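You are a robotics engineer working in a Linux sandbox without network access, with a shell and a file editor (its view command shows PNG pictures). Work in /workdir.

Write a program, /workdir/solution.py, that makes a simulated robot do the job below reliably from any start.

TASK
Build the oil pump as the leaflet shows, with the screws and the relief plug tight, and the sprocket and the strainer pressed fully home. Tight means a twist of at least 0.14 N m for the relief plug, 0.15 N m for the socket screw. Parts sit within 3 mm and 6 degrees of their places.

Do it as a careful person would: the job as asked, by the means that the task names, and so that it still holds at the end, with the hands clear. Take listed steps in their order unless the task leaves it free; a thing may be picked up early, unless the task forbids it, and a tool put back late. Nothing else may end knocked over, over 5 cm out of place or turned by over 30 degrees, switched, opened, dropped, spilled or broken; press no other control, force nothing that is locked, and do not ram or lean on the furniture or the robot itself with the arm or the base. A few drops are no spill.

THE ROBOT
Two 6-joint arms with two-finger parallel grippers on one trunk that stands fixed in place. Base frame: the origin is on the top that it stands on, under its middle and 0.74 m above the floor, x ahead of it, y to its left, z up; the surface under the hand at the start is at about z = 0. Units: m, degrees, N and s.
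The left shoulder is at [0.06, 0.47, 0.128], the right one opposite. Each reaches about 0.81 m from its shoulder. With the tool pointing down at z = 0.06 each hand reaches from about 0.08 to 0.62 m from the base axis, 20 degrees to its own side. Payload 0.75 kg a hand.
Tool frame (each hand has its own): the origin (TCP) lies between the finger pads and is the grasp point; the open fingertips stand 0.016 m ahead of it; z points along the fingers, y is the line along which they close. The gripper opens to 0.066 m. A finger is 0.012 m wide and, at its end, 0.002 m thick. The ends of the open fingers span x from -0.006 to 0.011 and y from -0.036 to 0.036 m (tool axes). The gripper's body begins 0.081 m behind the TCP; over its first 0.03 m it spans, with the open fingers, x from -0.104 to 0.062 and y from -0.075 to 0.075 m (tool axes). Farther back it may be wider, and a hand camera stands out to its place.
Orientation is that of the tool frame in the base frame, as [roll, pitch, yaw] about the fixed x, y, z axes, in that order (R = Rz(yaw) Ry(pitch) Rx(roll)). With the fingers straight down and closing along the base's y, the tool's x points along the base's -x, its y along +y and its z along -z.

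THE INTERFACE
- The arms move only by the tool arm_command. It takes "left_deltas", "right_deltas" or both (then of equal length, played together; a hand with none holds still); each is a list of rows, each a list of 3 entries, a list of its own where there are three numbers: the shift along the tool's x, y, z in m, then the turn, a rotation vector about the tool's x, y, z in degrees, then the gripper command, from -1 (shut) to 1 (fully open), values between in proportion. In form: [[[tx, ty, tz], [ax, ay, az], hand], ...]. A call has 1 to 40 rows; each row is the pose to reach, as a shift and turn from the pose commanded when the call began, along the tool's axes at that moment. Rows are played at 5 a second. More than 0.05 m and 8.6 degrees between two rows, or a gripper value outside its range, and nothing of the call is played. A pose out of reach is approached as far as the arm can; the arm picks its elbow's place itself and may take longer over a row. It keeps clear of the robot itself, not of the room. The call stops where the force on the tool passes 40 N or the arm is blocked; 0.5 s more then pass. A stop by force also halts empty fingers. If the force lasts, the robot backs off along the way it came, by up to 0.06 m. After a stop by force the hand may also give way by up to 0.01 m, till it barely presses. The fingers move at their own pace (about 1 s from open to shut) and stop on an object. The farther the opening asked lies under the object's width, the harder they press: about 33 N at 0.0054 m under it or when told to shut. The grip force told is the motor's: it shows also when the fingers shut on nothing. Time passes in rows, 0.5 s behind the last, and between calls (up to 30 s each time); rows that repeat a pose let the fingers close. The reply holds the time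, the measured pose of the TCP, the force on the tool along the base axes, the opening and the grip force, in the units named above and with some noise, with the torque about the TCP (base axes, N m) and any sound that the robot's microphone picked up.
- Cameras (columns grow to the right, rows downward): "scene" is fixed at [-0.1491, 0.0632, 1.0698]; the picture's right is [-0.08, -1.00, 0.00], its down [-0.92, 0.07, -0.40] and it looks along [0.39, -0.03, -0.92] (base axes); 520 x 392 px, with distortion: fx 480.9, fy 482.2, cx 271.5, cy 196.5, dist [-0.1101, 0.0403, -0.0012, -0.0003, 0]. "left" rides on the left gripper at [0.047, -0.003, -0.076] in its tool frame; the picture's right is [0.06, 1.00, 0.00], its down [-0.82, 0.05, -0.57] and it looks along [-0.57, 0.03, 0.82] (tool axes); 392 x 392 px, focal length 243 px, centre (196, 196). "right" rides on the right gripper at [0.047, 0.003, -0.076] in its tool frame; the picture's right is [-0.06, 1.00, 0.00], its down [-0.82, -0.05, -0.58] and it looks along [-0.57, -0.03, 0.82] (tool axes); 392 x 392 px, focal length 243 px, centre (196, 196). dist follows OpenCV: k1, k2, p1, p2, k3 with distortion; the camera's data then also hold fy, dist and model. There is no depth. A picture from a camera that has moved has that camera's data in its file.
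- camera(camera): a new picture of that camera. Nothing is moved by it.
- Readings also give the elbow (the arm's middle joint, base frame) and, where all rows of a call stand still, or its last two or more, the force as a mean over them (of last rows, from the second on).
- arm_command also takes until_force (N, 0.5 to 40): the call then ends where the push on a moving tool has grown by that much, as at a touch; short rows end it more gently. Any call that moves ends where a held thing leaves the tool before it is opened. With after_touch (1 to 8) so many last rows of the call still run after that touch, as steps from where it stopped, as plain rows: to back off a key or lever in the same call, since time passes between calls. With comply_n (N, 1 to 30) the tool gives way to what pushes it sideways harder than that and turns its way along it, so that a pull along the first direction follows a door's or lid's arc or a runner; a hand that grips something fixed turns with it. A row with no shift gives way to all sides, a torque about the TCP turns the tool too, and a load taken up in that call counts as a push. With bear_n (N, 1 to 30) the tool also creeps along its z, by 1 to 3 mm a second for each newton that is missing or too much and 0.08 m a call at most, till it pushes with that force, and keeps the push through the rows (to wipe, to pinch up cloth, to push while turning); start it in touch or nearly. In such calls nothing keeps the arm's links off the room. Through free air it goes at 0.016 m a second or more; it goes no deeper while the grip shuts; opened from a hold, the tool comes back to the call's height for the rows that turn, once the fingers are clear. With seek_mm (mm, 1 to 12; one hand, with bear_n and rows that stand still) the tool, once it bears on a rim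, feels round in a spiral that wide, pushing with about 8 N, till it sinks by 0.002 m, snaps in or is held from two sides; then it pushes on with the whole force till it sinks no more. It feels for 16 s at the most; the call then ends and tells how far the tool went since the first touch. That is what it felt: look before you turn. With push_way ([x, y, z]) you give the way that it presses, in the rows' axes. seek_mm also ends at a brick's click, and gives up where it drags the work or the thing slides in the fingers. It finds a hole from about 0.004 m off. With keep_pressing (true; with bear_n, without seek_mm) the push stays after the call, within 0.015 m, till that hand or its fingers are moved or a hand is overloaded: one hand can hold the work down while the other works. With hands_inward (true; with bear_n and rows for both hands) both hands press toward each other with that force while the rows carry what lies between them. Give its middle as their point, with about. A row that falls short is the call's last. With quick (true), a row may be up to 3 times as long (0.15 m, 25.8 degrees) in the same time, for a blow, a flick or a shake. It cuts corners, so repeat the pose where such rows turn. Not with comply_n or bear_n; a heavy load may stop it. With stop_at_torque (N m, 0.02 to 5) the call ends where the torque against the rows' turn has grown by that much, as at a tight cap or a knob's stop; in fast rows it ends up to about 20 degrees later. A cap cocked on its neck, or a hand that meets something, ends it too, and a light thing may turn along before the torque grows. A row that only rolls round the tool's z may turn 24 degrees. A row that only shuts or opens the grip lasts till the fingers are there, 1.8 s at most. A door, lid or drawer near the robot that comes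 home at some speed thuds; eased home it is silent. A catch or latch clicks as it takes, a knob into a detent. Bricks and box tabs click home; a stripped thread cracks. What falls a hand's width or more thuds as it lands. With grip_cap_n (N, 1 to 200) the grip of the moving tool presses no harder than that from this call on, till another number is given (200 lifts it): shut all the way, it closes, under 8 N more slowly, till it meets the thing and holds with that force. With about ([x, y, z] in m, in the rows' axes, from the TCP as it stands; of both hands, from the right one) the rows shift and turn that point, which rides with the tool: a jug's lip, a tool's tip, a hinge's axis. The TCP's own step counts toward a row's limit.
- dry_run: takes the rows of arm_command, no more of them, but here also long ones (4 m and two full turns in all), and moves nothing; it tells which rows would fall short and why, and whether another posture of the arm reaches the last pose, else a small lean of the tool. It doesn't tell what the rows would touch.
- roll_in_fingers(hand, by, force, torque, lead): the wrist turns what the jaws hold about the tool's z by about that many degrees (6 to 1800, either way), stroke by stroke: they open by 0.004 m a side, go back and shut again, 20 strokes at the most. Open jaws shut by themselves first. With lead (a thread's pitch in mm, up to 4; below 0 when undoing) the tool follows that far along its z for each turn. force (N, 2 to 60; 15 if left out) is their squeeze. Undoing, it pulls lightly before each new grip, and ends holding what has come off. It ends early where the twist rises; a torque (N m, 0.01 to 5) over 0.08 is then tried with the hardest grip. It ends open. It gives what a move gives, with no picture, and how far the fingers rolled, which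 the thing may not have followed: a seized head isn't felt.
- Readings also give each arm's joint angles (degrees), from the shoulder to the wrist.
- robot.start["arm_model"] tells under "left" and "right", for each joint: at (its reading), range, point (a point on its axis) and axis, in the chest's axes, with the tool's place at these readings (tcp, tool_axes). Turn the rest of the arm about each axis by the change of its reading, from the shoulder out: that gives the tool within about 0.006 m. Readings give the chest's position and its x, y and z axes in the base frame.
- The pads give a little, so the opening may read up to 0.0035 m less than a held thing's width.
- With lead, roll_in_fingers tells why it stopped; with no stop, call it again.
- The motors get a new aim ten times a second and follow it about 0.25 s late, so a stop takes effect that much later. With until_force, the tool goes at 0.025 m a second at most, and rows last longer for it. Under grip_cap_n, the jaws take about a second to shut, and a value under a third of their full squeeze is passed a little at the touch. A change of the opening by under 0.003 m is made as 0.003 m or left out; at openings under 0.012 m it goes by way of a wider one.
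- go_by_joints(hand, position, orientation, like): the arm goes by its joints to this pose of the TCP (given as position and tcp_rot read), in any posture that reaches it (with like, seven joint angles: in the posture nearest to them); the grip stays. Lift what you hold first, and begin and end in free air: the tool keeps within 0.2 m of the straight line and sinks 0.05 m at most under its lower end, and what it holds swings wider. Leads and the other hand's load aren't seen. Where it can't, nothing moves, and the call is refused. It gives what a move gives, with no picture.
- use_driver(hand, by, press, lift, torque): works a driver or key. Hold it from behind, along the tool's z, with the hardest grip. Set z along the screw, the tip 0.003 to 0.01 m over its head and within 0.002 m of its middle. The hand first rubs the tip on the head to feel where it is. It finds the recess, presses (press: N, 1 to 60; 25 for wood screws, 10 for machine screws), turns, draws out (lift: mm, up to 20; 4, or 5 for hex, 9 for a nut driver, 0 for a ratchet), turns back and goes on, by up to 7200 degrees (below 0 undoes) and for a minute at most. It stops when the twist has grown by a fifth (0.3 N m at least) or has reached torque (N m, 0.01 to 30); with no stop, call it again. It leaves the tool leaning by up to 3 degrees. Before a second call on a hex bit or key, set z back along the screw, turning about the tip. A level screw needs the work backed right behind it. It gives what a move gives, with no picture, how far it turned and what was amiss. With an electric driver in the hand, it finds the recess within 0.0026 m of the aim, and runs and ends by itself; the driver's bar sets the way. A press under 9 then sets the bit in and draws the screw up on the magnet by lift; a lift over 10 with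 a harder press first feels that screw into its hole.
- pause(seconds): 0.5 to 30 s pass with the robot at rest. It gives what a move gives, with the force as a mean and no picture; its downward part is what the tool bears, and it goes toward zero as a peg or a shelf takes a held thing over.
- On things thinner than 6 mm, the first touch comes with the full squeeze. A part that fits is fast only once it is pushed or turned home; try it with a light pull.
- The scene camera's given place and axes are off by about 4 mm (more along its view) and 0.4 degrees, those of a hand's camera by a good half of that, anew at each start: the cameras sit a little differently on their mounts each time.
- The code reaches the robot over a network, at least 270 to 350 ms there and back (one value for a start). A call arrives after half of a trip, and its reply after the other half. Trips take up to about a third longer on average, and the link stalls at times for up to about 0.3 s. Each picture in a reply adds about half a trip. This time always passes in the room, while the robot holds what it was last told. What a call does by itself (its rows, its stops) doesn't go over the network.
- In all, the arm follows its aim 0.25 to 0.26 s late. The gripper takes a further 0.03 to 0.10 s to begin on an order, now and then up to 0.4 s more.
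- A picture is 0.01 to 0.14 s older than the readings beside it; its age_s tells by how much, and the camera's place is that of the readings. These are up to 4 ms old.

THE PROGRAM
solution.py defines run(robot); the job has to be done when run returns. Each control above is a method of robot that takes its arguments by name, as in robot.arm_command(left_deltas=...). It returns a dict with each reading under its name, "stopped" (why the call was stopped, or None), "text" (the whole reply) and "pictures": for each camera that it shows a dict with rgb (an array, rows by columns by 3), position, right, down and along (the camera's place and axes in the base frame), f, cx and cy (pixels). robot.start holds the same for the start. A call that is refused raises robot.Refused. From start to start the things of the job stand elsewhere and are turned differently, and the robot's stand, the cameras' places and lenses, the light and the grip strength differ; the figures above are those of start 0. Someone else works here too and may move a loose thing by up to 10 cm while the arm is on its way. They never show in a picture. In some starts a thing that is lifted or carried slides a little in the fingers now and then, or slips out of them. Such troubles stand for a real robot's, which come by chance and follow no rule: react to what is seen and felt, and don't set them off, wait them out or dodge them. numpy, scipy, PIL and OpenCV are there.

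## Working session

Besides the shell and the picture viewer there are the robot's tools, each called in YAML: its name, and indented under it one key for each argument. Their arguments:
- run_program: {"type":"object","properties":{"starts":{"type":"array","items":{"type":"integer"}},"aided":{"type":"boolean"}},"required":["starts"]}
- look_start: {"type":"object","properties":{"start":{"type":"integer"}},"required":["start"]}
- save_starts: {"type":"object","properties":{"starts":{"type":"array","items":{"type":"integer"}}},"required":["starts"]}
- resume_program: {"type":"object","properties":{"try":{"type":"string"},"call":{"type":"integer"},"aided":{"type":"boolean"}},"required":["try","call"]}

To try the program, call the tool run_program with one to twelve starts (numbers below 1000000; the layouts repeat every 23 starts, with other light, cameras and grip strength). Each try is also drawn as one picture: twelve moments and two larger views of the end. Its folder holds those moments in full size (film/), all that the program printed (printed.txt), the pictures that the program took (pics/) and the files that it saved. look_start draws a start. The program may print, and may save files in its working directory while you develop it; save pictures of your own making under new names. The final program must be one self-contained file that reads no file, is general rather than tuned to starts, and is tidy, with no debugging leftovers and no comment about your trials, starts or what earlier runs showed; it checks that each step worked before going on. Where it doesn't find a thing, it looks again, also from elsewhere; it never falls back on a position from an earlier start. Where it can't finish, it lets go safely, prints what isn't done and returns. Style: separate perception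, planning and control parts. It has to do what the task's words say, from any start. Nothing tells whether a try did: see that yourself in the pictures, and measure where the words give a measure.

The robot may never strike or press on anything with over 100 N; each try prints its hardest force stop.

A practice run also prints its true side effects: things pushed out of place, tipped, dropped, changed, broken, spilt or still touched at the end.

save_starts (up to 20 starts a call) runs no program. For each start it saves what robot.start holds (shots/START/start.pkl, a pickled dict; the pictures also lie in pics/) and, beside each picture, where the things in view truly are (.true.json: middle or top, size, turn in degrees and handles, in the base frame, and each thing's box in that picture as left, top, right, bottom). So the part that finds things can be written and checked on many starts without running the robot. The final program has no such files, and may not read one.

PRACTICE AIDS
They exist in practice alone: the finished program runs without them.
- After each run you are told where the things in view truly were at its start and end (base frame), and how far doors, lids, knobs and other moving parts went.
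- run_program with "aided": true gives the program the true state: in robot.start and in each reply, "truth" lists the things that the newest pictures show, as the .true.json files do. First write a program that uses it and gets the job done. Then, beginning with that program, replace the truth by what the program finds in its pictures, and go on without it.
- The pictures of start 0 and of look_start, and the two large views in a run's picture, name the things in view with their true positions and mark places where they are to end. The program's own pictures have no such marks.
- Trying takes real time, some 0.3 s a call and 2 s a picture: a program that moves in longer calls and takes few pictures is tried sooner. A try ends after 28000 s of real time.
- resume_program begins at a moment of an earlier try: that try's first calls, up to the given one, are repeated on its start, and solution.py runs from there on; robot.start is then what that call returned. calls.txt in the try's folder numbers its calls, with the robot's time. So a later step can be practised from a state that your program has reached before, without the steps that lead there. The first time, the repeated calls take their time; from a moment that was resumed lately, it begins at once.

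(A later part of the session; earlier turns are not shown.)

```bash
cd /workdir && cat src/00_head* src/10_geom* src/20_shape* src/30_things* src/35_parts*
```

```text
"""Builds the gear oil pump of the leaflet with two soft-jointed arms.

Parts of the program, in order: geometry helpers, shapes of the things, perception, arm control,
planning, and the assembly steps. Lengths are in mm and angles in degrees, except at the robot's interface.
"""
import itertools
from dataclasses import dataclass

import cv2
import numpy as np
from scipy.ndimage import map_coordinates
from scipy.spatial import ConvexHull

# ---------------------------------------------------------------------------------------------------------
# Geometry helpers
# ---------------------------------------------------------------------------------------------------------

UP = np.array([0.0, 0.0, 1.0])


def rotation(vector):
    """Rotation matrix of a rotation vector in degrees."""
    return cv2.Rodrigues(np.radians(np.asarray(vector, float)))[0]


def rotation_vector(R):
    axis = np.array([R[2, 1] - R[1, 2], R[0, 2] - R[2, 0], R[1, 0] - R[0, 1]]) / 2
    sine, cosine = np.linalg.norm(axis), (np.trace(R) - 1) / 2
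    if sine < 1e-7:
        return np.degrees(axis if cosine > 0 else cv2.Rodrigues(R)[0].ravel())
    return axis / sine * np.degrees(np.arctan2(sine, cosine))


def from_angles(roll, pitch, yaw):
    return rotation((0, 0, yaw)) @ rotation((0, pitch, 0)) @ rotation((roll, 0, 0))


def to_angles(R):
    return np.degrees([np.arctan2(R[2, 1], R[2, 2]), -np.arcsin(R[2, 0]), np.arctan2(R[1, 0], R[0, 0])])


def nearest_rotation(M):
    u, _, vt = np.linalg.svd(M)
    return u @ vt


def pose(p=(0, 0, 0), R=None):
    T = np.eye(4)
    T[:3, 3] = p
    if R is not None:
        T[:3, :3] = R
    return T


def flat_pose(x, y, z=0.0, yaw=0.0):
    return pose((x, y, z), rotation((0, 0, yaw)))


def inverse(T):
    return pose(-T[:3, :3].T @ T[:3, 3], T[:3, :3].T)


def apply(T, points):
    return np.asarray(points, float) @ T[:3, :3].T + T[:3, 3]


def shifted(T, shift):
    return pose(T[:3, 3] + shift, T[:3, :3])


def nudged(T, step):
    """The pose shifted by step[:3] and turned about its own origin by step[3:], both in the outer frame."""
    return pose(T[:3, 3] + step[:3], rotation(step[3:]) @ T[:3, :3])


def difference(A, B):
    """The step that takes B to A."""
    return np.r_[A[:3, 3] - B[:3, 3], rotation_vector(A[:3, :3] @ B[:3, :3].T)]


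def lever(offset):
    """Turns a step of a body's origin into the step of a point that lies offset from it."""
    M = np.eye(6)
    M[:3, 3:] = np.radians(np.cross(np.eye(3), offset).T)
    return M


def between(A, B, count):
    """So many poses in even steps from A to B, without A."""
    return [nudged(A, difference(B, A) * (k + 1) / count) for k in range(count)]


def pointing_down(yaw, pitch=0.0):
    """The tool's axes with the fingers down, leaning forward by pitch; its camera is on the side away from yaw."""
    return rotation((0, 0, yaw)) @ rotation((0, -pitch, 0)) @ np.diag([-1.0, 1.0, -1.0])


def yaw_of(T):
    return np.degrees(np.arctan2(T[1, 0] - T[0, 1], T[0, 0] + T[1, 1]))


def tilt_of(T):
    return np.degrees(np.arccos(np.clip(T[2, 2], -1, 1)))


def wrapped(angle, period=360.0):
    return (angle + period / 2) % period - period / 2


def heading(angle):
    return np.array([np.cos(np.radians(angle)), np.sin(np.radians(angle)), 0.0])


def unit(v):
    return v / np.maximum(np.linalg.norm(v, axis=-1, keepdims=True), 1e-9)


def arc(x, y, r, start=0.0, end=360.0, count=None):
    """Points on a circle's arc, counterclockwise."""
    count = count or max(3, int(abs(end - start) / 360 * max(24, 3 * r)) + 1)
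    a = np.radians(np.linspace(start, end, count))
    return np.c_[x + r * np.cos(a), y + r * np.sin(a)]


def rectangle(hx, hy, r=0.0, x=0.0, y=0.0):
    """A closed counterclockwise outline with corners of radius r."""
    corners = [arc(x + sx * (hx - r), y + sy * (hy - r), r, a, a + 90, 7 if r else 1)
               for sx, sy, a in ((1, 1, 0), (-1, 1, 90), (-1, -1, 180), (1, -1, 270))]
    return np.vstack(corners + [corners[0][:1]])


def box_surface(low, high, spacing):
    steps = [np.linspace(a, b, int(np.ceil((b - a) / spacing)) + 1) for a, b in zip(low, high)]
    grid = np.stack(np.meshgrid(*steps), -1).reshape(-1, 3)
    return grid[((grid == low) | (grid == high)).any(1)]


def toothed(count, flank):
    """The closed outline of a wheel with a tooth on its x axis; a flank is (radius, half width) from root to tip."""
    flank = np.asarray(flank, float)
    tooth = np.vstack([flank * (1, -1), flank[::-1]])
    return np.vstack([tooth @ rotation((0, 0, 360 * k / count))[:2, :2].T for k in range(count)] + [tooth[:1]])


# ---------------------------------------------------------------------------------------------------------
# Shapes: what a thing hides, and which of its edges show in which colour channel
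# ---------------------------------------------------------------------------------------------------------

BRIGHT, BLUE, RED, GOLD, GREEN, ANY = range(6)


class Shape:
    """A rigid thing as convex solids, edge samples and upright cylinder walls, in its own frame.

    An edge sample has a point, a tangent, an outward direction, a colour channel, a sign that is +1 where
    the channel is higher on the inner side, and a flag for edges that show only where they face away.
    """

    def __init__(self):
        self.solids = []
        self.samples = np.zeros((0, 12))
        self.walls = []

    def hull(self, points):
        points = np.asarray(points, float)
        planes = np.unique(ConvexHull(points).equations.round(4), axis=0)
        self.solids.append((points, planes))
        return self

    def prism(self, outline, z0, z1):
        return self.hull([(x, y, z) for x, y in outline for z in (z0, z1)])

    def cylinder(self, x, y, r, z0, z1):
        return self.prism(arc(x, y, r, count=17), z0, z1)

    def edge(self, outline, z, channel, sign, spacing=2.0, count=None, far_only=False):
        """Samples a level edge whose inner side lies to the left."""
        outline = np.asarray(outline, float)
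        steps = np.diff(outline, axis=0)
        along = np.r_[0, np.cumsum(np.linalg.norm(steps, axis=1))]
        count = count or max(2, int(along[-1] / spacing))
        s = (np.arange(count) + 0.5) / count * along[-1]
        points = np.c_[np.interp(s, along, outline[:, 0]), np.interp(s, along, outline[:, 1]), np.full(count, z)]
        tangent = np.c_[unit(steps[np.searchsorted(along, s) - 1]), np.zeros(count)]
        rows = np.c_[points, tangent, np.cross(tangent, UP), np.tile((channel, sign, far_only), (count, 1))]
        self.samples = np.vstack([self.samples, rows])
        return self

    def line(self, a, b, outward, channel, sign, count):
        """Samples a straight edge that runs in any direction."""
        a, b = np.asarray(a, float), np.asarray(b, float)
        points = a + (np.arange(count)[:, None] + 0.5) / count * (b - a)
        rest = np.tile([*unit(b - a), *outward, channel, sign, 0], (count, 1))
        self.samples = np.vstack([self.samples, np.c_[points, rest]])
        return self

    def ring(self, x, y, r, z, channel, sign, count=24, far_only=False):
        return self.edge(arc(x, y, r, count=3 * count + 1), z, channel, sign, count=count, far_only=far_only)

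    def hole(self, x, y, r, z, count=20):
        return self.ring(x, y, r, z, BRIGHT, -1, count)

    def wall(self, x, y, r, z0, z1, channel, sign):
        self.walls.append((x, y, r, z0, z1, channel, sign))
        return self

    def corners(self):
        return np.vstack([points for points, _ in self.solids])

    def edges_from(self, eye):
        """All edge samples, with the outlines that the round walls have from this point of view."""
        rows = [self.samples]
        for x, y, r, z0, z1, channel, sign in self.walls:
            to_eye = eye[:2] - (x, y)
            bearing = np.degrees(np.arctan2(to_eye[1], to_eye[0]))
            spread = np.degrees(np.arccos(min(r / max(np.linalg.norm(to_eye), 1e-6), 1.0)))
            for side in (-1, 1):
                out = heading(bearing + side * spread)
                for z in np.linspace(z0, z1, max(3, int((z1 - z0) / 1.2))):
                    rows.append([[x + r * out[0], y + r * out[1], z, *UP, *out, channel, sign, 0]])
        return np.vstack(rows)

    def hides(self, eye, points):
        """Which of the points lie behind or inside the thing, all in its own frame."""
        hidden = np.zeros(len(points), bool)
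        rays = points - eye
        for _, planes in self.solids:
            height = planes[:, :3] @ eye + planes[:, 3]
            rate = rays @ planes[:, :3].T
            rate[np.abs(rate) < 1e-9] = 1e-9
            crossing = -height / rate
            enter = np.where(rate < 0, crossing, 0.0).max(axis=1)
            leave = np.where(rate > 0, crossing, 1.0).min(axis=1)
            hidden |= np.maximum(enter, 0.0) < np.minimum(leave, 1.0) - 1e-4
        return hidden


# ---------------------------------------------------------------------------------------------------------
# The things of the job, each in its own frame: origin under its middle, z up
# ---------------------------------------------------------------------------------------------------------

PLATE_TOP, BODY_TOP, POCKET_FLOOR, COLLAR_TOP, TRAY_TOP = 8.0, 51.5, 27.0, 63.5, 14.7
SHAFT_AT, IDLER_AT, STRAINER_AT, RELIEF_AT = (0, 16), (0, -16), (0, 78), (0, -78)
DOWELS_AT = [(-31, 16), (31, -16)]
SCREWS_AT = [(29, 45), (-29, -45), (-29, 45), (29, -45)]


def body_shape():
    """The pump body on its blue plate."""
    s = Shape().prism(rectangle(70, 115), 0, PLATE_TOP).prism(rectangle(42, 58, 12.3), PLATE_TOP, POCKET_FLOOR)
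    s.edge(rectangle(69.8, 114.7), 0, BLUE, 1, 3.0).edge(rectangle(69.8, 114.7), PLATE_TOP, BLUE, 1, 3.0, far_only=True)
    for x in (-58, 58):
        for y in (-103, 103):
            s.cylinder(x, y, 7.2, PLATE_TOP, 15.5).ring(x, y, 8.3, 9.0, BLUE, -1, 16)
    flank = np.vstack([[(19, -58)], arc(29.7, -45.7, 12.3, 270, 360), arc(29.7, 45.7, 12.3, 0, 90), [(19, 58)]])
    lobe = np.vstack([[(16, 58)], arc(0, 78, 16, 0, 180), [(-16, 58)]])
    for side in (1, -1):
        s.prism(flank * side, PLATE_TOP, BODY_TOP - 1).prism(rectangle(19, 11, y=47) * side, PLATE_TOP, BODY_TOP - 1)
        s.prism(lobe * side, PLATE_TOP, BODY_TOP).edge(lobe * side, PLATE_TOP, BLUE, -1, 3.0)
        s.edge(flank * side, BODY_TOP, BRIGHT, 1).edge(flank * side, PLATE_TOP, BLUE, -1, 3.0)
        s.edge(arc(*SHAFT_AT, 19.9, -25, 205) * side, BODY_TOP, BRIGHT, -1)
    for x, y in SCREWS_AT + DOWELS_AT:
        s.hole(x, y, 4.05, BODY_TOP, 16)
    s.edge(lobe, BODY_TOP, BRIGHT, 1).hole(*STRAINER_AT, 8.45, BODY_TOP, 24)
    s.cylinder(*RELIEF_AT, 15, BODY_TOP, COLLAR_TOP).ring(*RELIEF_AT, 15.1, COLLAR_TOP, BRIGHT, 1, 30)
    return s


def tray_shape(half_width):
    s = Shape().prism(rectangle(90, half_width), 0, 3.6).prism(rectangle(70, half_width), 0, TRAY_TOP)
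    s.edge(rectangle(90, half_width), 0, RED, 1, 2.5)
    for side in (1, -1):
        end = np.array([(72, -half_width), (90, -half_width), (90, half_width), (72, half_width)])
        s.edge(end * side, 3.6, RED, 1, 2.5, far_only=True)
        s.edge(np.array([(67, half_width), (-67, half_width)]) * side, TRAY_TOP, RED, 1, 2.5, far_only=True)
        s.cylinder(80 * side, 0, 7.2, 0, 11).ring(80 * side, 0, 8.3, 4.6, RED, -1)
    return s


def rod_shape(length):
    return Shape().cylinder(0, 0, 6, 0, length).ring(0, 0, 5.95, length - 1.4, BRIGHT, 1).ring(0, 0, 5.9, 0.7, ANY, 0)


def with_teeth(shape, z):
    outline = toothed(9, [(11.95, 2.8), (15.5, 2.7), (18.3, 1.4)])
    return shape.cylinder(0, 0, 17, z, z + 24).edge(outline, z + 23.8, BRIGHT, 1, count=135)


def pin_shape():
    return rod_shape(37).wall(0, 0, 5.9, 3, 35, ANY, 0)


def drive_gear_shape():
    return with_teeth(rod_shape(92).wall(0, 0, 5.9, 50, 88, ANY, 0), 13)


def idler_gear_shape():
    return with_teeth(Shape(), 0).hole(0, 0, 5.95, 23.6)


def dowel_shape():
    s = Shape().cylinder(0, 0, 4, 0, 24).wall(0, 0, 3.9, 3, 22, ANY, 0)
    return s.ring(0, 0, 3.6, 22.9, ANY, 0, 16, far_only=True).ring(0, 0, 3.9, 0.7, ANY, 0, 16)


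def piston_shape():
    return Shape().cylinder(0, 0, 7, 0, 22).ring(0, 0, 7.1, 21.3, BRIGHT, 1).ring(0, 0, 7, 0.5, ANY, 0)


def spring_shape():
    return Shape().cylinder(0, 0, 6, 0, 21).ring(0, 0, 5.9, 20.5, GREEN, 1, far_only=True).wall(0, 0, 6.1, 12, 20, GREEN, 1)


def plug_shape():
    head = arc(0, 0, 13.8, count=7)
    return Shape().cylinder(0, 0, 7, 0, 6).prism(head, 6, 19).edge(head, 18.9, BRIGHT, 1, count=48)


def cover_shape():
    rib = np.array([(-3.1, 2), (-3.1, -41), (3.1, -41), (3.1, 2)])
    s = Shape().prism(rectangle(42, 58, 12), 0, 9.2).edge(rectangle(41.9, 57.6, 11.9), 9.2, BRIGHT, 1, count=150)
    for x, y in SCREWS_AT:
        s.hole(x, y, 4.5, 9.2, 16)
    for x, y in DOWELS_AT:
        s.hole(x, y, 4.3, 9.2, 16)
    s.cylinder(*SHAFT_AT, 13.6, 9.2, 26.7).ring(*SHAFT_AT, 13.6, 26.6, BRIGHT, 1, 30).hole(*SHAFT_AT, 6.2, 26.6)
    return s.prism(rib, 9.2, 18.3).edge(rib, 18.3, BRIGHT, 1, count=30).edge(rib, 9.2, BRIGHT, -1, count=30)


def screw_shape():
    s = Shape().cylinder(0, 0, 4, 0, 20).cylinder(0, 0, 6.5, 20, 28).ring(0, 0, 3.9, 0.7, ANY, 0, 16)
    return s.ring(0, 0, 6.5, 27.5, BRIGHT, 1).hole(0, 0, 3.1, 27.5, 12)


def seal_shape():
    return Shape().cylinder(0, 0, 12, 0, 8).ring(0, 0, 12.3, 6.5, RED, 1, 30).ring(0, 0, 5.9, 6.5, RED, -1)


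def sprocket_shape():
    s = Shape().cylinder(0, 0, 24, 0, 6).edge(toothed(20, [(23.2, 2.6), (27, 0.8)]), 5.7, BRIGHT, -1, count=160)
    return s.cylinder(0, 0, 12.8, 6, 18).ring(0, 0, 12.8, 17.6, BRIGHT, 1).hole(0, 0, 6.05, 17.6)


def strainer_shape():
    s = Shape().cylinder(0, 0, 8, 0, 68).wall(0, 0, 7.9, 22, 64, ANY, 0).ring(0, 0, 11, 15.6, BRIGHT, 1)
    return s.cylinder(0, 0, 25, 68, 80).ring(0, 0, 25.1, 80, BRIGHT, 1, 48).ring(0, 0, 25, 67.8, ANY, 0, 48)


def key_shape():
    return Shape().cylinder(0, 0, 5, 0, 106).prism(rectangle(9, 40), 104, 125)


def leaflet_shape():
    """The leaflet on its stand, from the middle of its lower edge, leaning back along x."""
    return Shape().hull([(x, y, z) for x, z in ((0, 0), (135, 265), (195, 0)) for y in (-210, 210)])


def trunk_shape(shoulders):
    """The robot's mast and the feet of its arms."""
    s = Shape().cylinder(0, 0, 55, 0, 900)
    for x, y, _ in shoulders:
        s.cylinder(x, y, 100, 0, 12).cylinder(x, y, 70, 0, 80)
    return s


FINGER_SECTIONS = np.array([(16, 3.5, 0, 2.2), (14, 7.8, 0.2, 3.6), (-18, 15, 3.4, 17), (-46, 27, 6.5, 24),
                            (-56, 28, 7, 29), (-81, 24, 7, 29)])
FINGERTIP = np.array([0.0, 0.0, 16.0])
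GRIPPER_BOXES = [((-22, -78, -115), (22, 78, -81)), ((-120, -22, -150), (-60, 22, -100)),
                 ((38, -14, -90), (62, 14, -70)), ((-35, -35, -230), (35, 35, -120))]


def gripper_points(opening):
    """Points all over the fingers and the gripper's body, in the tool's frame."""
    depths = np.r_[16, 14:-82:-6]
    half, inner, outer = (np.interp(-depths, -FINGER_SECTIONS[:, 0], FINGER_SECTIONS[:, k]) for k in (1, 2, 3))
    fingers = [np.c_[half * across, side * (opening / 2 + face), depths]
               for across in (-1, -0.5, 0, 0.5, 1) for face in (inner, outer) for side in (1, -1)]
    return np.vstack(fingers + [box_surface(low, high, 14) for low, high in GRIPPER_BOXES])


def fingers_shape(opening):
    """The fingers in the tool's frame."""
    s = Shape()
    for side in (1, -1):
        for first, last in ((0, 2), (2, 3), (3, 5)):
            s.hull([(x, side * (opening / 2 + y), z) for z, half, inner, outer in FINGER_SECTIONS[first:last + 1]
                    for x in (-half, half) for y in (inner, outer)])
    return s


def finger_edges(opening):
    """The edges of the fingers that the hand's camera sees."""
    s = Shape()
    for side in (1, -1):
        for a, b, outward, count in (((7.73, 3.44, 14), (14.31, 16.93, -18), (1, 0, 0.3), 40),
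                                     ((-3.13, 0.26, 14), (-20.89, 5.19, -35), (0, -side, 0), 50),
                                     ((2.2, 0.08, 16.23), (-2.2, 0.08, 16.23), (0, -side, 0), 8)):
            s.line(*(np.array([a, b]) + (0, opening / 2, 0)) * (1, side, 1), outward, BRIGHT, -1, count)
    return s


# ---------------------------------------------------------------------------------------------------------
# The parts in the leaflet's order, and how each is held and fitted
# ---------------------------------------------------------------------------------------------------------

COVER_TOP, SHAFT_TOP, DOWEL_TOP = BODY_TOP + 9.2, 106.0, 65.3


@dataclass(eq=False)
class Part:
    """Heights are those of the part's foot over the bench; the hold is a point of the part, for the fingertips."""

    name: str
    shape: Shape
    seat: tuple              # its tray, and x, y, z and turn in that; None for a part that lies loose
    hold: tuple
    width: float             # between the fingers
    place: tuple             # x and y on the body
    mouths: tuple            # where it enters a hole or meets a pin, from the top down
    let_go: float
    home: float
    push: float = 0.0        # N, for a press fit
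    pressed_at: tuple = None  # the opening of the fingers that press it home, and the height that they bear on
    squeeze: float = 200.0   # N, at most
    grasp_period: float = 0  # the fingers close along its x, or multiples of this from it; 0 for any way
    period: float = 0        # the turns in which it fits; 0 for any
    lead: float = 0.0        # of its thread
    pose: np.ndarray = None
    information: np.ndarray = None


def list_parts():
    parts = [
        Part("idler pin", pin_shape(), ("left", 45, -25, 4), (0, 0, 29), 12, IDLER_AT, (POCKET_FLOOR,), 16, 14),
        Part("drive gear", drive_gear_shape(), ("left", 45, 30, 4, -90), (0, 0, 72), 12, SHAFT_AT,
             (BODY_TOP - 13, POCKET_FLOOR), 16, 14),
        Part("idler gear", idler_gear_shape(), None, (0, 0, 17), 36, (0, -16), (BODY_TOP,), 36.5, POCKET_FLOOR,
             grasp_period=20, period=40)]
    for number, (seat, place) in enumerate(zip((-48, -8), DOWELS_AT), 1):
        parts.append(Part(f"dowel {number}", dowel_shape(), ("left", seat, -30, 4), (0, 0, 17.5), 8, place,
                          (BODY_TOP,), 41.3, 41.3, push=30, pressed_at=(0, 24)))
    parts += [
        Part("relief piston", piston_shape(), ("right", 20, 36, 4), (0, 0, 17), 14, RELIEF_AT, (COLLAR_TOP,), 49, 14),
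        Part("relief spring", spring_shape(), ("right", 20, 0, 4), (0, 0, 16), 12, RELIEF_AT, (COLLAR_TOP,), 50, 36,
             squeeze=10),
        Part("relief plug", plug_shape(), ("right", -30, -38, 9, -60), (0, 0, 11), 24, RELIEF_AT, (COLLAR_TOP,), 62, 58,
             grasp_period=60, lead=1.35),
        Part("cover", cover_shape(), None, (*SHAFT_AT, 14), 27.5, (0, 0), (SHAFT_TOP, DOWEL_TOP), BODY_TOP + 0.5,
             BODY_TOP, grasp_period=180, period=360)]
    for number, (seat, place) in enumerate(zip(((-48, 36), (-14, 36), (-48, 0), (-14, 0)), SCREWS_AT), 1):
        parts.append(Part(f"screw {number}", screw_shape(), ("right", *seat, 4), (0, 0, 21.5), 13, place,
                          (COVER_TOP,), BODY_TOP - 2, COVER_TOP - 20, lead=1.25))
    return parts + [
        Part("shaft seal", seal_shape(), None, (0, 0, 2.5), 24, SHAFT_AT, (SHAFT_TOP,), 78.5, 78.2),
        Part("sprocket", sprocket_shape(), None, (0, 0, 8), 25.6, SHAFT_AT, (SHAFT_TOP,), 88, 88, push=34, pressed_at=(32, 6)),
        Part("strainer", strainer_shape(), ("left", -45, 30, 4), (0, 0, 69), 50, STRAINER_AT, (BODY_TOP,), 38, 38,
             push=34, pressed_at=(24, 80))]
```

```bash
cd /workdir && cat src/40_view* src/45_fit* src/55_bench* src/60_chain* src/62_cal* 
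```

```text
# ---------------------------------------------------------------------------------------------------------
# Perception: pictures and edge fitting
# ---------------------------------------------------------------------------------------------------------

class View:
    """One picture with its lens, split into the colour channels that the edge search uses."""

    MIX = np.array([[0.33, 0.45, 0.22], [-0.8, 0.0, 0.8], [1.0, -1.0, 0.0], [0.4, 0.3, -0.7], [-1.0, 1.0, 0.0]])

    def __init__(self, picture):
        self.rgb = np.asarray(picture["rgb"], np.float32)
        self.focal = np.array([picture["f"], picture.get("fy", picture["f"])], float)
        self.centre = np.array([picture["cx"], picture["cy"]], float) - 0.5
        self.dist = np.asarray(picture.get("dist", np.zeros(5)), float)
        axes = np.array([picture["right"], picture["down"], picture["along"]]).T
        self.told_pose = pose(np.asarray(picture["position"]) * 1000, nearest_rotation(axes))
        self.smooth = cv2.GaussianBlur(self.rgb, (0, 0), 0.6)
        self.height, self.width = self.rgb.shape[:2]
        self.free = np.ones((self.height, self.width), np.uint8)

    def project(self, points):
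        """Pixels of points given in the camera's frame."""
        x = points[..., :2] / np.maximum(points[..., 2:], 1.0)
        if self.dist.any():
            k1, k2, p1, p2, k3 = self.dist
            r2 = np.minimum((x ** 2).sum(-1, keepdims=True), 2.0)
            cross = 2 * x[..., :1] * x[..., 1:]
            x = x * (1 + r2 * (k1 + r2 * (k2 + r2 * k3))) + cross * (p1, p2) + (r2 + 2 * x ** 2) * (p2, p1)
        return x * self.focal + self.centre

    def rays(self, pixels):
        """Directions of pixels in the camera's frame."""
        K = np.array([[self.focal[0], 0, self.centre[0]], [0, self.focal[1], self.centre[1]], [0, 0, 1]])
        x = cv2.undistortPoints(np.asarray(pixels, float).reshape(-1, 1, 2), K, self.dist).reshape(-1, 2)
        return np.c_[x, np.ones(len(x))]

    def silhouette(self, shape, in_camera, margin=0):
        mask = np.zeros_like(self.free)
        for points, _ in shape.solids:
            pixels = self.project(apply(in_camera, points)).clip(-2000, 2000)
            cv2.fillConvexPoly(mask, cv2.convexHull(np.int32(pixels.round())), 1)
        if margin:
            mask = cv2.dilate(mask, cv2.getStructuringElement(cv2.MORPH_ELLIPSE, (2 * margin + 1,) * 2))
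        return mask

    def is_free(self, pixels, free=None):
        free = self.free if free is None else free
        column, row = np.int32(pixels[..., 0].round()), np.int32(pixels[..., 1].round())
        inside = (column >= 3) & (column < self.width - 3) & (row >= 3) & (row < self.height - 3)
        return inside & (free[row.clip(0, self.height - 1), column.clip(0, self.width - 1)] > 0)

    def colours(self, pixels):
        flat = pixels.reshape(-1, 2)
        values = [map_coordinates(self.smooth[..., c], (flat[:, 1], flat[:, 0]), order=1, mode="nearest")
                  for c in range(3)]
        return np.stack(values, -1).reshape(pixels.shape[:-1] + (3,))

    def place_edges(self, edges, in_camera):
        """Pixels of edge samples and their outward normals in the picture."""
        points = apply(in_camera, edges[:, :3])
        pixels = self.project(points)
        tangent = unit(self.project(points + 0.1 * edges[:, 3:6] @ in_camera[:3, :3].T) - pixels)
        outward = self.project(points + 0.1 * edges[:, 6:9] @ in_camera[:3, :3].T) - pixels
        normals = np.c_[tangent[:, 1], -tangent[:, 0]]
        return pixels, normals * np.sign((normals * outward).sum(1) + 1e-12)[:, None]

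    def edge_responses(self, edges, pixels, normals, reach, step=0.5):
        """How much each place along each normal looks like the wanted edge: (offsets, responses)."""
        offsets = np.arange(-reach - 1, reach + 1.01, step)
        sideways = np.array([-0.8, 0.8])[:, None, None, None] * np.c_[-normals[:, 1], normals[:, 0]][:, None]
        colours = self.colours(pixels[:, None] + offsets[:, None] * normals[:, None] + sideways).mean(0)
        gap = int(round(1 / step))
        drop = colours[:, :-2 * gap] - colours[:, 2 * gap:]
        channel, sign = edges[:, 9].astype(int), edges[:, 10:11]
        response = np.einsum("nkc,nc->nk", drop, self.MIX[np.minimum(channel, GREEN)])
        response = np.where(sign == 0, np.abs(response), response * sign)
        response[channel == ANY] = np.linalg.norm(drop[channel == ANY], axis=2) / 1.5
        return offsets[gap:-gap], response

    def find_edges(self, edges, pixels, normals, reach):
        """The offset along each normal to the likeliest edge, and that edge's contrast."""
        offsets, response = self.edge_responses(edges, pixels, normals, reach)
        mid = response[:, 1:-1]
        peaks = (mid >= response[:, :-2]) & (mid > response[:, 2:])
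        merit = np.where(peaks, np.sqrt(np.maximum(mid, 0)), 0) * np.exp(-0.5 * (offsets[1:-1] / reach) ** 2)
        rows, best = np.arange(len(edges)), merit.argmax(1) + 1
        a, b, c = response[rows, best - 1], response[rows, best], response[rows, best + 1]
        fraction = np.clip(0.5 * (a - c) / np.minimum(a - 2 * b + c, -1e-6), -0.5, 0.5)
        return offsets[best] + fraction * (offsets[1] - offsets[0]), np.where(merit.max(1) > 0, b, 0.0)


class Thing:
    """A shape, where it is believed to be, and how well that is known (an information matrix of its pose)."""

    def __init__(self, name, shape, at=None, spread=None):
        self.name, self.shape = name, shape
        self.pose = np.eye(4) if at is None else at
        self.information = None if spread is None else information_of(spread)


def information_of(spread):
    return np.diag(1.0 / np.asarray(spread, float) ** 2)


def visible_edges(view, camera, things, blockers=()):
    """The edge samples of each thing, in its own frame, that this camera pose can see."""
    eye, found = camera[:3, 3], []
    for thing in things:
        local_eye = apply(inverse(thing.pose), eye)
        edges = thing.shape.edges_from(local_eye)
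        points = apply(inverse(camera) @ thing.pose, edges[:, :3])
        faces_away = ((local_eye - edges[:, :3]) * edges[:, 6:9]).sum(1) < 0
        found.append(edges[view.is_free(view.project(points)) & (points[:, 2] > 20) & (faces_away | (edges[:, 11] == 0))])
    probes = np.vstack([apply(t.pose, e[:, :3] + 0.7 * e[:, 6:9] + 0.5 * UP) for t, e in zip(things, found)])
    seen = np.ones(len(probes), bool)
    for thing in [*things, *blockers]:
        back = inverse(thing.pose)
        seen[seen] = ~thing.shape.hides(apply(back, eye), apply(back, probes[seen]))
    return [e[keep] for e, keep in zip(found, np.split(seen, np.cumsum([len(e) for e in found])[:-1]))]


class Fit:
    """Moves the camera, some things, or both, till their edges lie on those of the picture."""

    EDGE_NOISE = 0.8
    MIN_CONTRAST = 7.0

    def __init__(self, view, camera, things, camera_information=None, moving=(), blockers=()):
        self.view, self.camera, self.blockers = view, camera, blockers
        self.things = [Thing(t.name, t.shape, t.pose) for t in things]
        self.moving = [things.index(t) for t in moving]
        self.priors = [(t.pose, t.information) for t in moving]
        self.priors.append((camera, information_of([1e-4] * 6) if camera_information is None else camera_information))
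        self.bloom = 0.0
        self.covariance, self.matched, self.expected = None, {}, {}

    def run(self, reaches, camera=None):
        """Searches within each reach in turn, from the believed camera pose or from the given one."""
        edges, self.camera = None, self.camera if camera is None else camera
        for turn, reach in enumerate(reaches):
            if edges is None or turn == len(reaches) // 2:
                edges = visible_edges(self.view, self.camera, self.things, self.blockers)
            self.improve(edges, reach)
        return self

    def improve(self, edges, reach):
        size = 6 * len(self.priors) + 1
        rows, offsets, weights = [np.zeros((0, size))], [[]], [[]]
        for index, (thing, own) in enumerate(zip(self.things, edges)):
            self.expected[thing.name], self.matched[thing.name] = len(own), 0
            if not len(own):
                continue
            in_camera = inverse(self.camera) @ thing.pose
            pixels, normals = self.view.place_edges(own, in_camera)
            swell = own[:, 10] * (own[:, 9] == BRIGHT)
            offset, contrast = self.view.find_edges(own, pixels + normals * (self.bloom * swell)[:, None], normals, reach)
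            seen = apply(in_camera, own[:, :3])
            pull = np.c_[normals, -(normals * seen[:, :2]).sum(1) / seen[:, 2]] * self.view.focal[0] / seen[:, 2:]
            pull, points = pull @ self.camera[:3, :3].T, apply(thing.pose, own[:, :3])
            J = np.zeros((len(own), size))
            J[:, -7:-1] = -np.c_[pull, np.radians(np.cross(points - self.camera[:3, 3], pull))]
            J[:, -1] = swell
            if index in self.moving:
                k = 6 * self.moving.index(index)
                J[:, k:k + 6] = np.c_[pull, np.radians(np.cross(points - thing.pose[:3, 3], pull))]
            strong = contrast > self.MIN_CONTRAST
            self.matched[thing.name] = int((strong & (np.abs(offset) < 0.8)).sum())
            rows.append(J)
            offsets.append(offset)
            weights.append(strong * np.minimum(contrast / 30, 1))
        self.solve(np.vstack(rows), np.concatenate(offsets), np.concatenate(weights) / self.EDGE_NOISE ** 2, reach)

    def solve(self, J, offsets, weights, reach):
        poses = [self.things[i].pose for i in self.moving] + [self.camera]
        prior, pull = np.zeros((J.shape[1],) * 2), np.zeros(J.shape[1])
        for k, (now, (before, information)) in enumerate(zip(poses, self.priors)):
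            block = slice(6 * k, 6 * k + 6)
            prior[block, block], pull[block] = information, information @ difference(before, now)
        prior[-1, -1] = 1 / 0.15 ** 2
        pull[-1] = -prior[-1, -1] * self.bloom
        step = np.zeros(J.shape[1])
        for scale in (1.0, 0.5, 0.3, 0.25):
            w = weights / (1 + ((offsets - J @ step) / max(scale * reach, 0.45)) ** 2)
            H = prior + J.T @ (J * w[:, None])
            step = np.linalg.solve(H, pull + J.T @ (w * offsets))
        for k, index in enumerate(self.moving):
            self.things[index].pose = nudged(poses[k], step[6 * k:6 * k + 6])
        self.camera, self.bloom = nudged(self.camera, step[-7:-1]), self.bloom + step[-1]
        self.covariance = np.linalg.inv(H)

    def share(self, *things):
        """Which part of the edges that should show was found, of the given things or of all."""
        names = [t.name for t in things or self.things]
        return sum(self.matched[n] for n in names) / max(sum(self.expected[n] for n in names), 1)

    def count(self):
        return sum(self.matched.values())

    def pose_of(self, thing):
        return next(t.pose for t in self.things if t.name == thing.name)

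    def covariance_of(self, thing):
        k = 6 * [self.things[i].name for i in self.moving].index(thing.name)
        return self.covariance[k:k + 6, k:k + 6]


def edge_evidence(view, edges, pixels, normals, blur):
    """How well blurred edges support each of many placements (pixels: placements by samples by 2)."""
    soft = cv2.GaussianBlur(view.rgb, (0, 0), blur)
    channels = np.concatenate([soft @ view.MIX.T.astype(np.float32), soft.mean(2, keepdims=True)], axis=2)
    slope_y, slope_x = np.gradient(channels, axis=(0, 1))
    column = np.int32(pixels[..., 0] + 0.5).clip(0, view.width - 1)
    row = np.int32(pixels[..., 1] + 0.5).clip(0, view.height - 1)
    channel, sign = edges[:, 9].astype(int), edges[:, 10]
    drop = -(slope_x[row, column, channel] * normals[..., 0] + slope_y[row, column, channel] * normals[..., 1])
    drop = np.where(sign == 0, np.abs(drop), drop * sign)
    return (np.tanh(np.maximum(drop, 0) * blur / 12) * view.is_free(pixels)).mean(-1)


def best_apart(candidates, scores, distance, count):
    """Indices of the best candidates that differ from each other by more than the distance."""
    scores, chosen = scores.astype(float), []
    while len(chosen) < count and np.isfinite(scores).any():
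        chosen.append(int(scores.argmax()))
        scores[np.abs(candidates - candidates[chosen[-1]]).max(1) <= distance] = -np.inf
    return chosen


def likely_turns(view, camera, things, span, count):
    """Camera poses, turned by up to span from the given one, from which the things' edges show best."""
    edges = visible_edges(view, camera, things)
    local = [apply(inverse(camera) @ t.pose, e[:, :3]) for t, e in zip(things, edges)]
    normals = [view.place_edges(e, inverse(camera) @ t.pose)[1] for t, e in zip(things, edges)]
    if sum(map(len, edges)) < 30:
        return []
    some = slice(None, None, max(1, sum(map(len, edges)) // 200))
    edges, local, normals = (np.vstack(a)[some] for a in (edges, local, normals))
    pan, roll = np.arange(-span, span + 0.1, 0.7), np.arange(-0.7 * span, 0.7 * span + 0.1, 1.4)
    turns = np.array([(a, b, c) for a in pan for b in pan for c in roll])
    matrices = np.array([rotation(t) for t in turns])
    scores = edge_evidence(view, edges, view.project((local @ matrices).astype(np.float32)), normals, 2.5)
    return [camera @ pose(R=matrices[i]) for i in best_apart(turns, scores, 1.5, count)]


class Bench:
    """What is believed about the things on the bench."""

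    def __init__(self, trunk):
        self.body = Thing("body", body_shape())
        self.trays = {"left": Thing("left tray", tray_shape(55)), "right": Thing("right tray", tray_shape(56))}
        self.key, self.leaflet, self.trunk = Thing("hex key", key_shape()), Thing("leaflet", leaflet_shape()), trunk
        self.parts, self.fitted, self.in_hand = list_parts(), [], []

    def part(self, name):
        return next(p for p in self.parts if p.name == name)

    def seat_parts(self):
        """Puts the parts that come in the trays into their seats."""
        self.key.pose = self.trays["right"].pose @ flat_pose(52, -38)
        for part in self.parts:
            if part.seat:
                part.pose = self.trays[part.seat[0]].pose @ flat_pose(*part.seat[1:])

    def standing(self):
        return [p for p in self.parts if p.pose is not None and p not in self.in_hand]

    def landmarks(self):
        """The things that stay where they are."""
        return [self.body, *self.trays.values()] + [p for p in self.standing() if p.seat or p in self.fitted]

    def obstacles(self):
        return [self.body, *self.trays.values(), self.key, self.leaflet, self.trunk] + self.standing()

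    def place_of(self, part, height, turn=0.0):
        return self.body.pose @ flat_pose(*part.place, height, turn)

    def fitting_turn(self, part):
        """A turn against the body in which the part fits: the idler gear has to mesh with the drive gear."""
        if part.name == "idler gear":
            return 20 - yaw_of(inverse(self.body.pose) @ self.part("drive gear").pose)
        return 0.0


# ---------------------------------------------------------------------------------------------------------
# Control: the arm's kinematics, and what the cameras teach about its errors
# ---------------------------------------------------------------------------------------------------------

class Chain:
    """The six joints of one arm, from the model that the robot tells."""

    JOINTS = [0, 1, 3, 4, 5, 6]

    def __init__(self, model, chest):
        self.at = np.array(model["at"], float)[self.JOINTS]
        self.limits = np.array(model["range"], float)[self.JOINTS]
        self.points = apply(chest, np.array(model["point"])[self.JOINTS] * 1000)
        self.axes = unit(np.array(model["axis"], float)[self.JOINTS]) @ chest[:3, :3].T
        self.tool = chest @ pose(np.array(model["tcp"]) * 1000, nearest_rotation(np.array(model["tool_axes"]).T))
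        self.clockwise = np.eye(6)[5] * np.sign(self.axes[5] @ self.tool[:3, 2])

    def place(self, joints):
        """The tool's pose, and a point and the axis of each joint."""
        T, points, axes = np.eye(4), [], []
        for point, axis, turn in zip(self.points, self.axes, joints - self.at):
            points.append(apply(T, point))
            axes.append(T[:3, :3] @ axis)
            R = rotation(axis * turn)
            T = T @ pose(point - R @ point, R)
        return T @ self.tool, np.array(points), np.array(axes)

    def jacobian(self, joints):
        tool, points, axes = self.place(joints)
        return np.vstack([np.radians(np.cross(axes, tool[:3, 3] - points)).T, axes.T])

    def solve(self, target, joints):
        """Joint angles near the given ones for a tool pose, or None if it is out of reach."""
        for _ in range(40):
            miss = difference(target, self.place(joints)[0])
            if np.abs(miss).max() < 0.002:
                return joints
            J = self.jacobian(joints)
            step = np.linalg.solve(J.T @ J + 1e-4 * np.eye(6), J.T @ miss)
            joints = joints + step * min(1.0, 20 / np.abs(step).max())
        return None

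    def reach(self, target):
        """Joint angles with the elbow up for a tool pose, or None if it is too far or near a joint's limit."""
        wrist = apply(target @ inverse(self.tool), self.points[4]) - self.points[1]
        span = np.linalg.norm(self.points[2] - self.points[1]) + np.linalg.norm(self.points[4] - self.points[2])
        if np.linalg.norm(wrist) > 0.965 * span:
            return None
        bearing = np.degrees(np.arctan2(wrist[1], wrist[0]))
        joints = np.array([bearing * np.sign(self.axes[0, 2]), 0.0, 90.0, 0.0, 90.0, 0.0])
        seed = self.place(joints)[0]
        joints += self.clockwise * yaw_of(inverse(seed) @ target)
        joints = self.solve(target, joints)
        if joints is None:
            return None
        joints[5] = wrapped(joints[5])
        return joints if self.allows(joints) and abs(joints[3]) < 85 and joints[4] > 20 else None

    def allows(self, joints):
        return ((joints > self.limits[:, 0] + 5) & (joints < self.limits[:, 1] - 5)).all()

    def gravity_loads(self, joints):
        """The turning effect of the arm's own weight on each joint, in rough N m."""
        tool, points, axes = self.place(joints)
        masses = ((1, (points[1] + points[2]) / 2, 0.8), (2, points[3], 0.7), (4, apply(tool, (-10, 0, -105)), 0.7))
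        loads = np.zeros(6)
        for last, centre, mass in masses:
            loads[:last + 1] -= 0.0098 * mass * (np.cross(centre - points, UP) * axes).sum(1)[:last + 1]
        return loads


class Calibration:
    """A Kalman filter on how the tool's true pose differs from the one that the motors tell.

    Its states are joint offsets, gear errors, sag under the arm's weight, the places of the arm's foot and of
    the tool, link lengths, and last a local rest that fades as the hand moves away from its latest fix.
    """

    SPREAD = np.r_[[1.2] * 3, [3.0] * 3, [0.3] * 6, [0.12] * 2, 7, 7, 3, 0.5, 0.5, 1.2, [0.7] * 3, [0.15] * 3, [1.3] * 3]
    LOCAL = np.array([0.6, 0.6, 0.6, 0.15, 0.15, 0.15])
    PICTURE = np.array([0.1, 0.1, 0.1, 0.04, 0.04, 0.04])

    def __init__(self, chain):
        self.chain = chain
        self.states = np.zeros(len(self.SPREAD) + 6)
        self.covariance = np.diag(np.r_[self.SPREAD, self.LOCAL] ** 2)
        self.last_fix = np.eye(4)

    def linearised(self, joints):
        """The tool's pose with the joint offsets alone, each state's effect on it, and the local rest's share."""
        joints = joints + self.states[:6]
        tool, points, axes = self.chain.place(joints)
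        J = self.chain.jacobian(joints)
        links = np.c_[[unit(points[2] - points[1]), unit(points[4] - points[2]), axes[1]], np.zeros((3, 3))].T
        effects = np.c_[J, J * np.radians(joints), (J * self.chain.gravity_loads(joints))[:, 1:3],
                        lever(tool[:3, 3] - points[0]), np.kron(np.eye(2), tool[:3, :3]), links, np.eye(6)]
        away = difference(tool, self.last_fix) / np.repeat([120.0, 60.0], 3)
        return tool, effects, np.exp(-0.5 * away @ away)

    def faded(self, share):
        keep = np.r_[np.ones(len(self.SPREAD)), [share] * 6]
        fresh = np.r_[np.zeros(len(self.SPREAD)), self.LOCAL ** 2 * (1.01 - share ** 2)]
        return self.states * keep, self.covariance * np.outer(keep, keep) + np.diag(fresh)

    def predict(self, joints):
        """The true pose of the tool at these joint readings, and its covariance."""
        tool, effects, share = self.linearised(joints)
        states, covariance = self.faded(share)
        return nudged(tool, effects[:, 6:] @ states[6:]), effects @ covariance @ effects.T + np.diag(self.PICTURE ** 2)

    def learn(self, joints, seen, seen_covariance):
        """Takes in a pose that a picture has refined from the predicted one."""
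        expected, expected_covariance = self.predict(joints)
        self.last_fix, effects, share = self.linearised(joints)
        states, covariance = self.faded(share)
        gain = covariance @ effects.T @ np.linalg.inv(expected_covariance)
        self.states = states + gain @ difference(seen, expected)
        self.covariance = covariance - gain @ (expected_covariance - seen_covariance) @ gain.T

    def expect_change(self):
        """Loosens the local rest, as after a change of load."""
        self.covariance[-6:, -6:] += np.diag(self.LOCAL ** 2)

    def joints_for(self, target, near):
        """The joint readings at which the tool is truly at the target, or None if it is out of reach."""
        joints = self.chain.solve(target, near)
        for _ in range(3):
            if joints is None:
                return None
            miss = difference(target, self.predict(joints)[0])
            joints = self.chain.solve(nudged(self.chain.place(joints)[0], miss), joints)
        return joints
```

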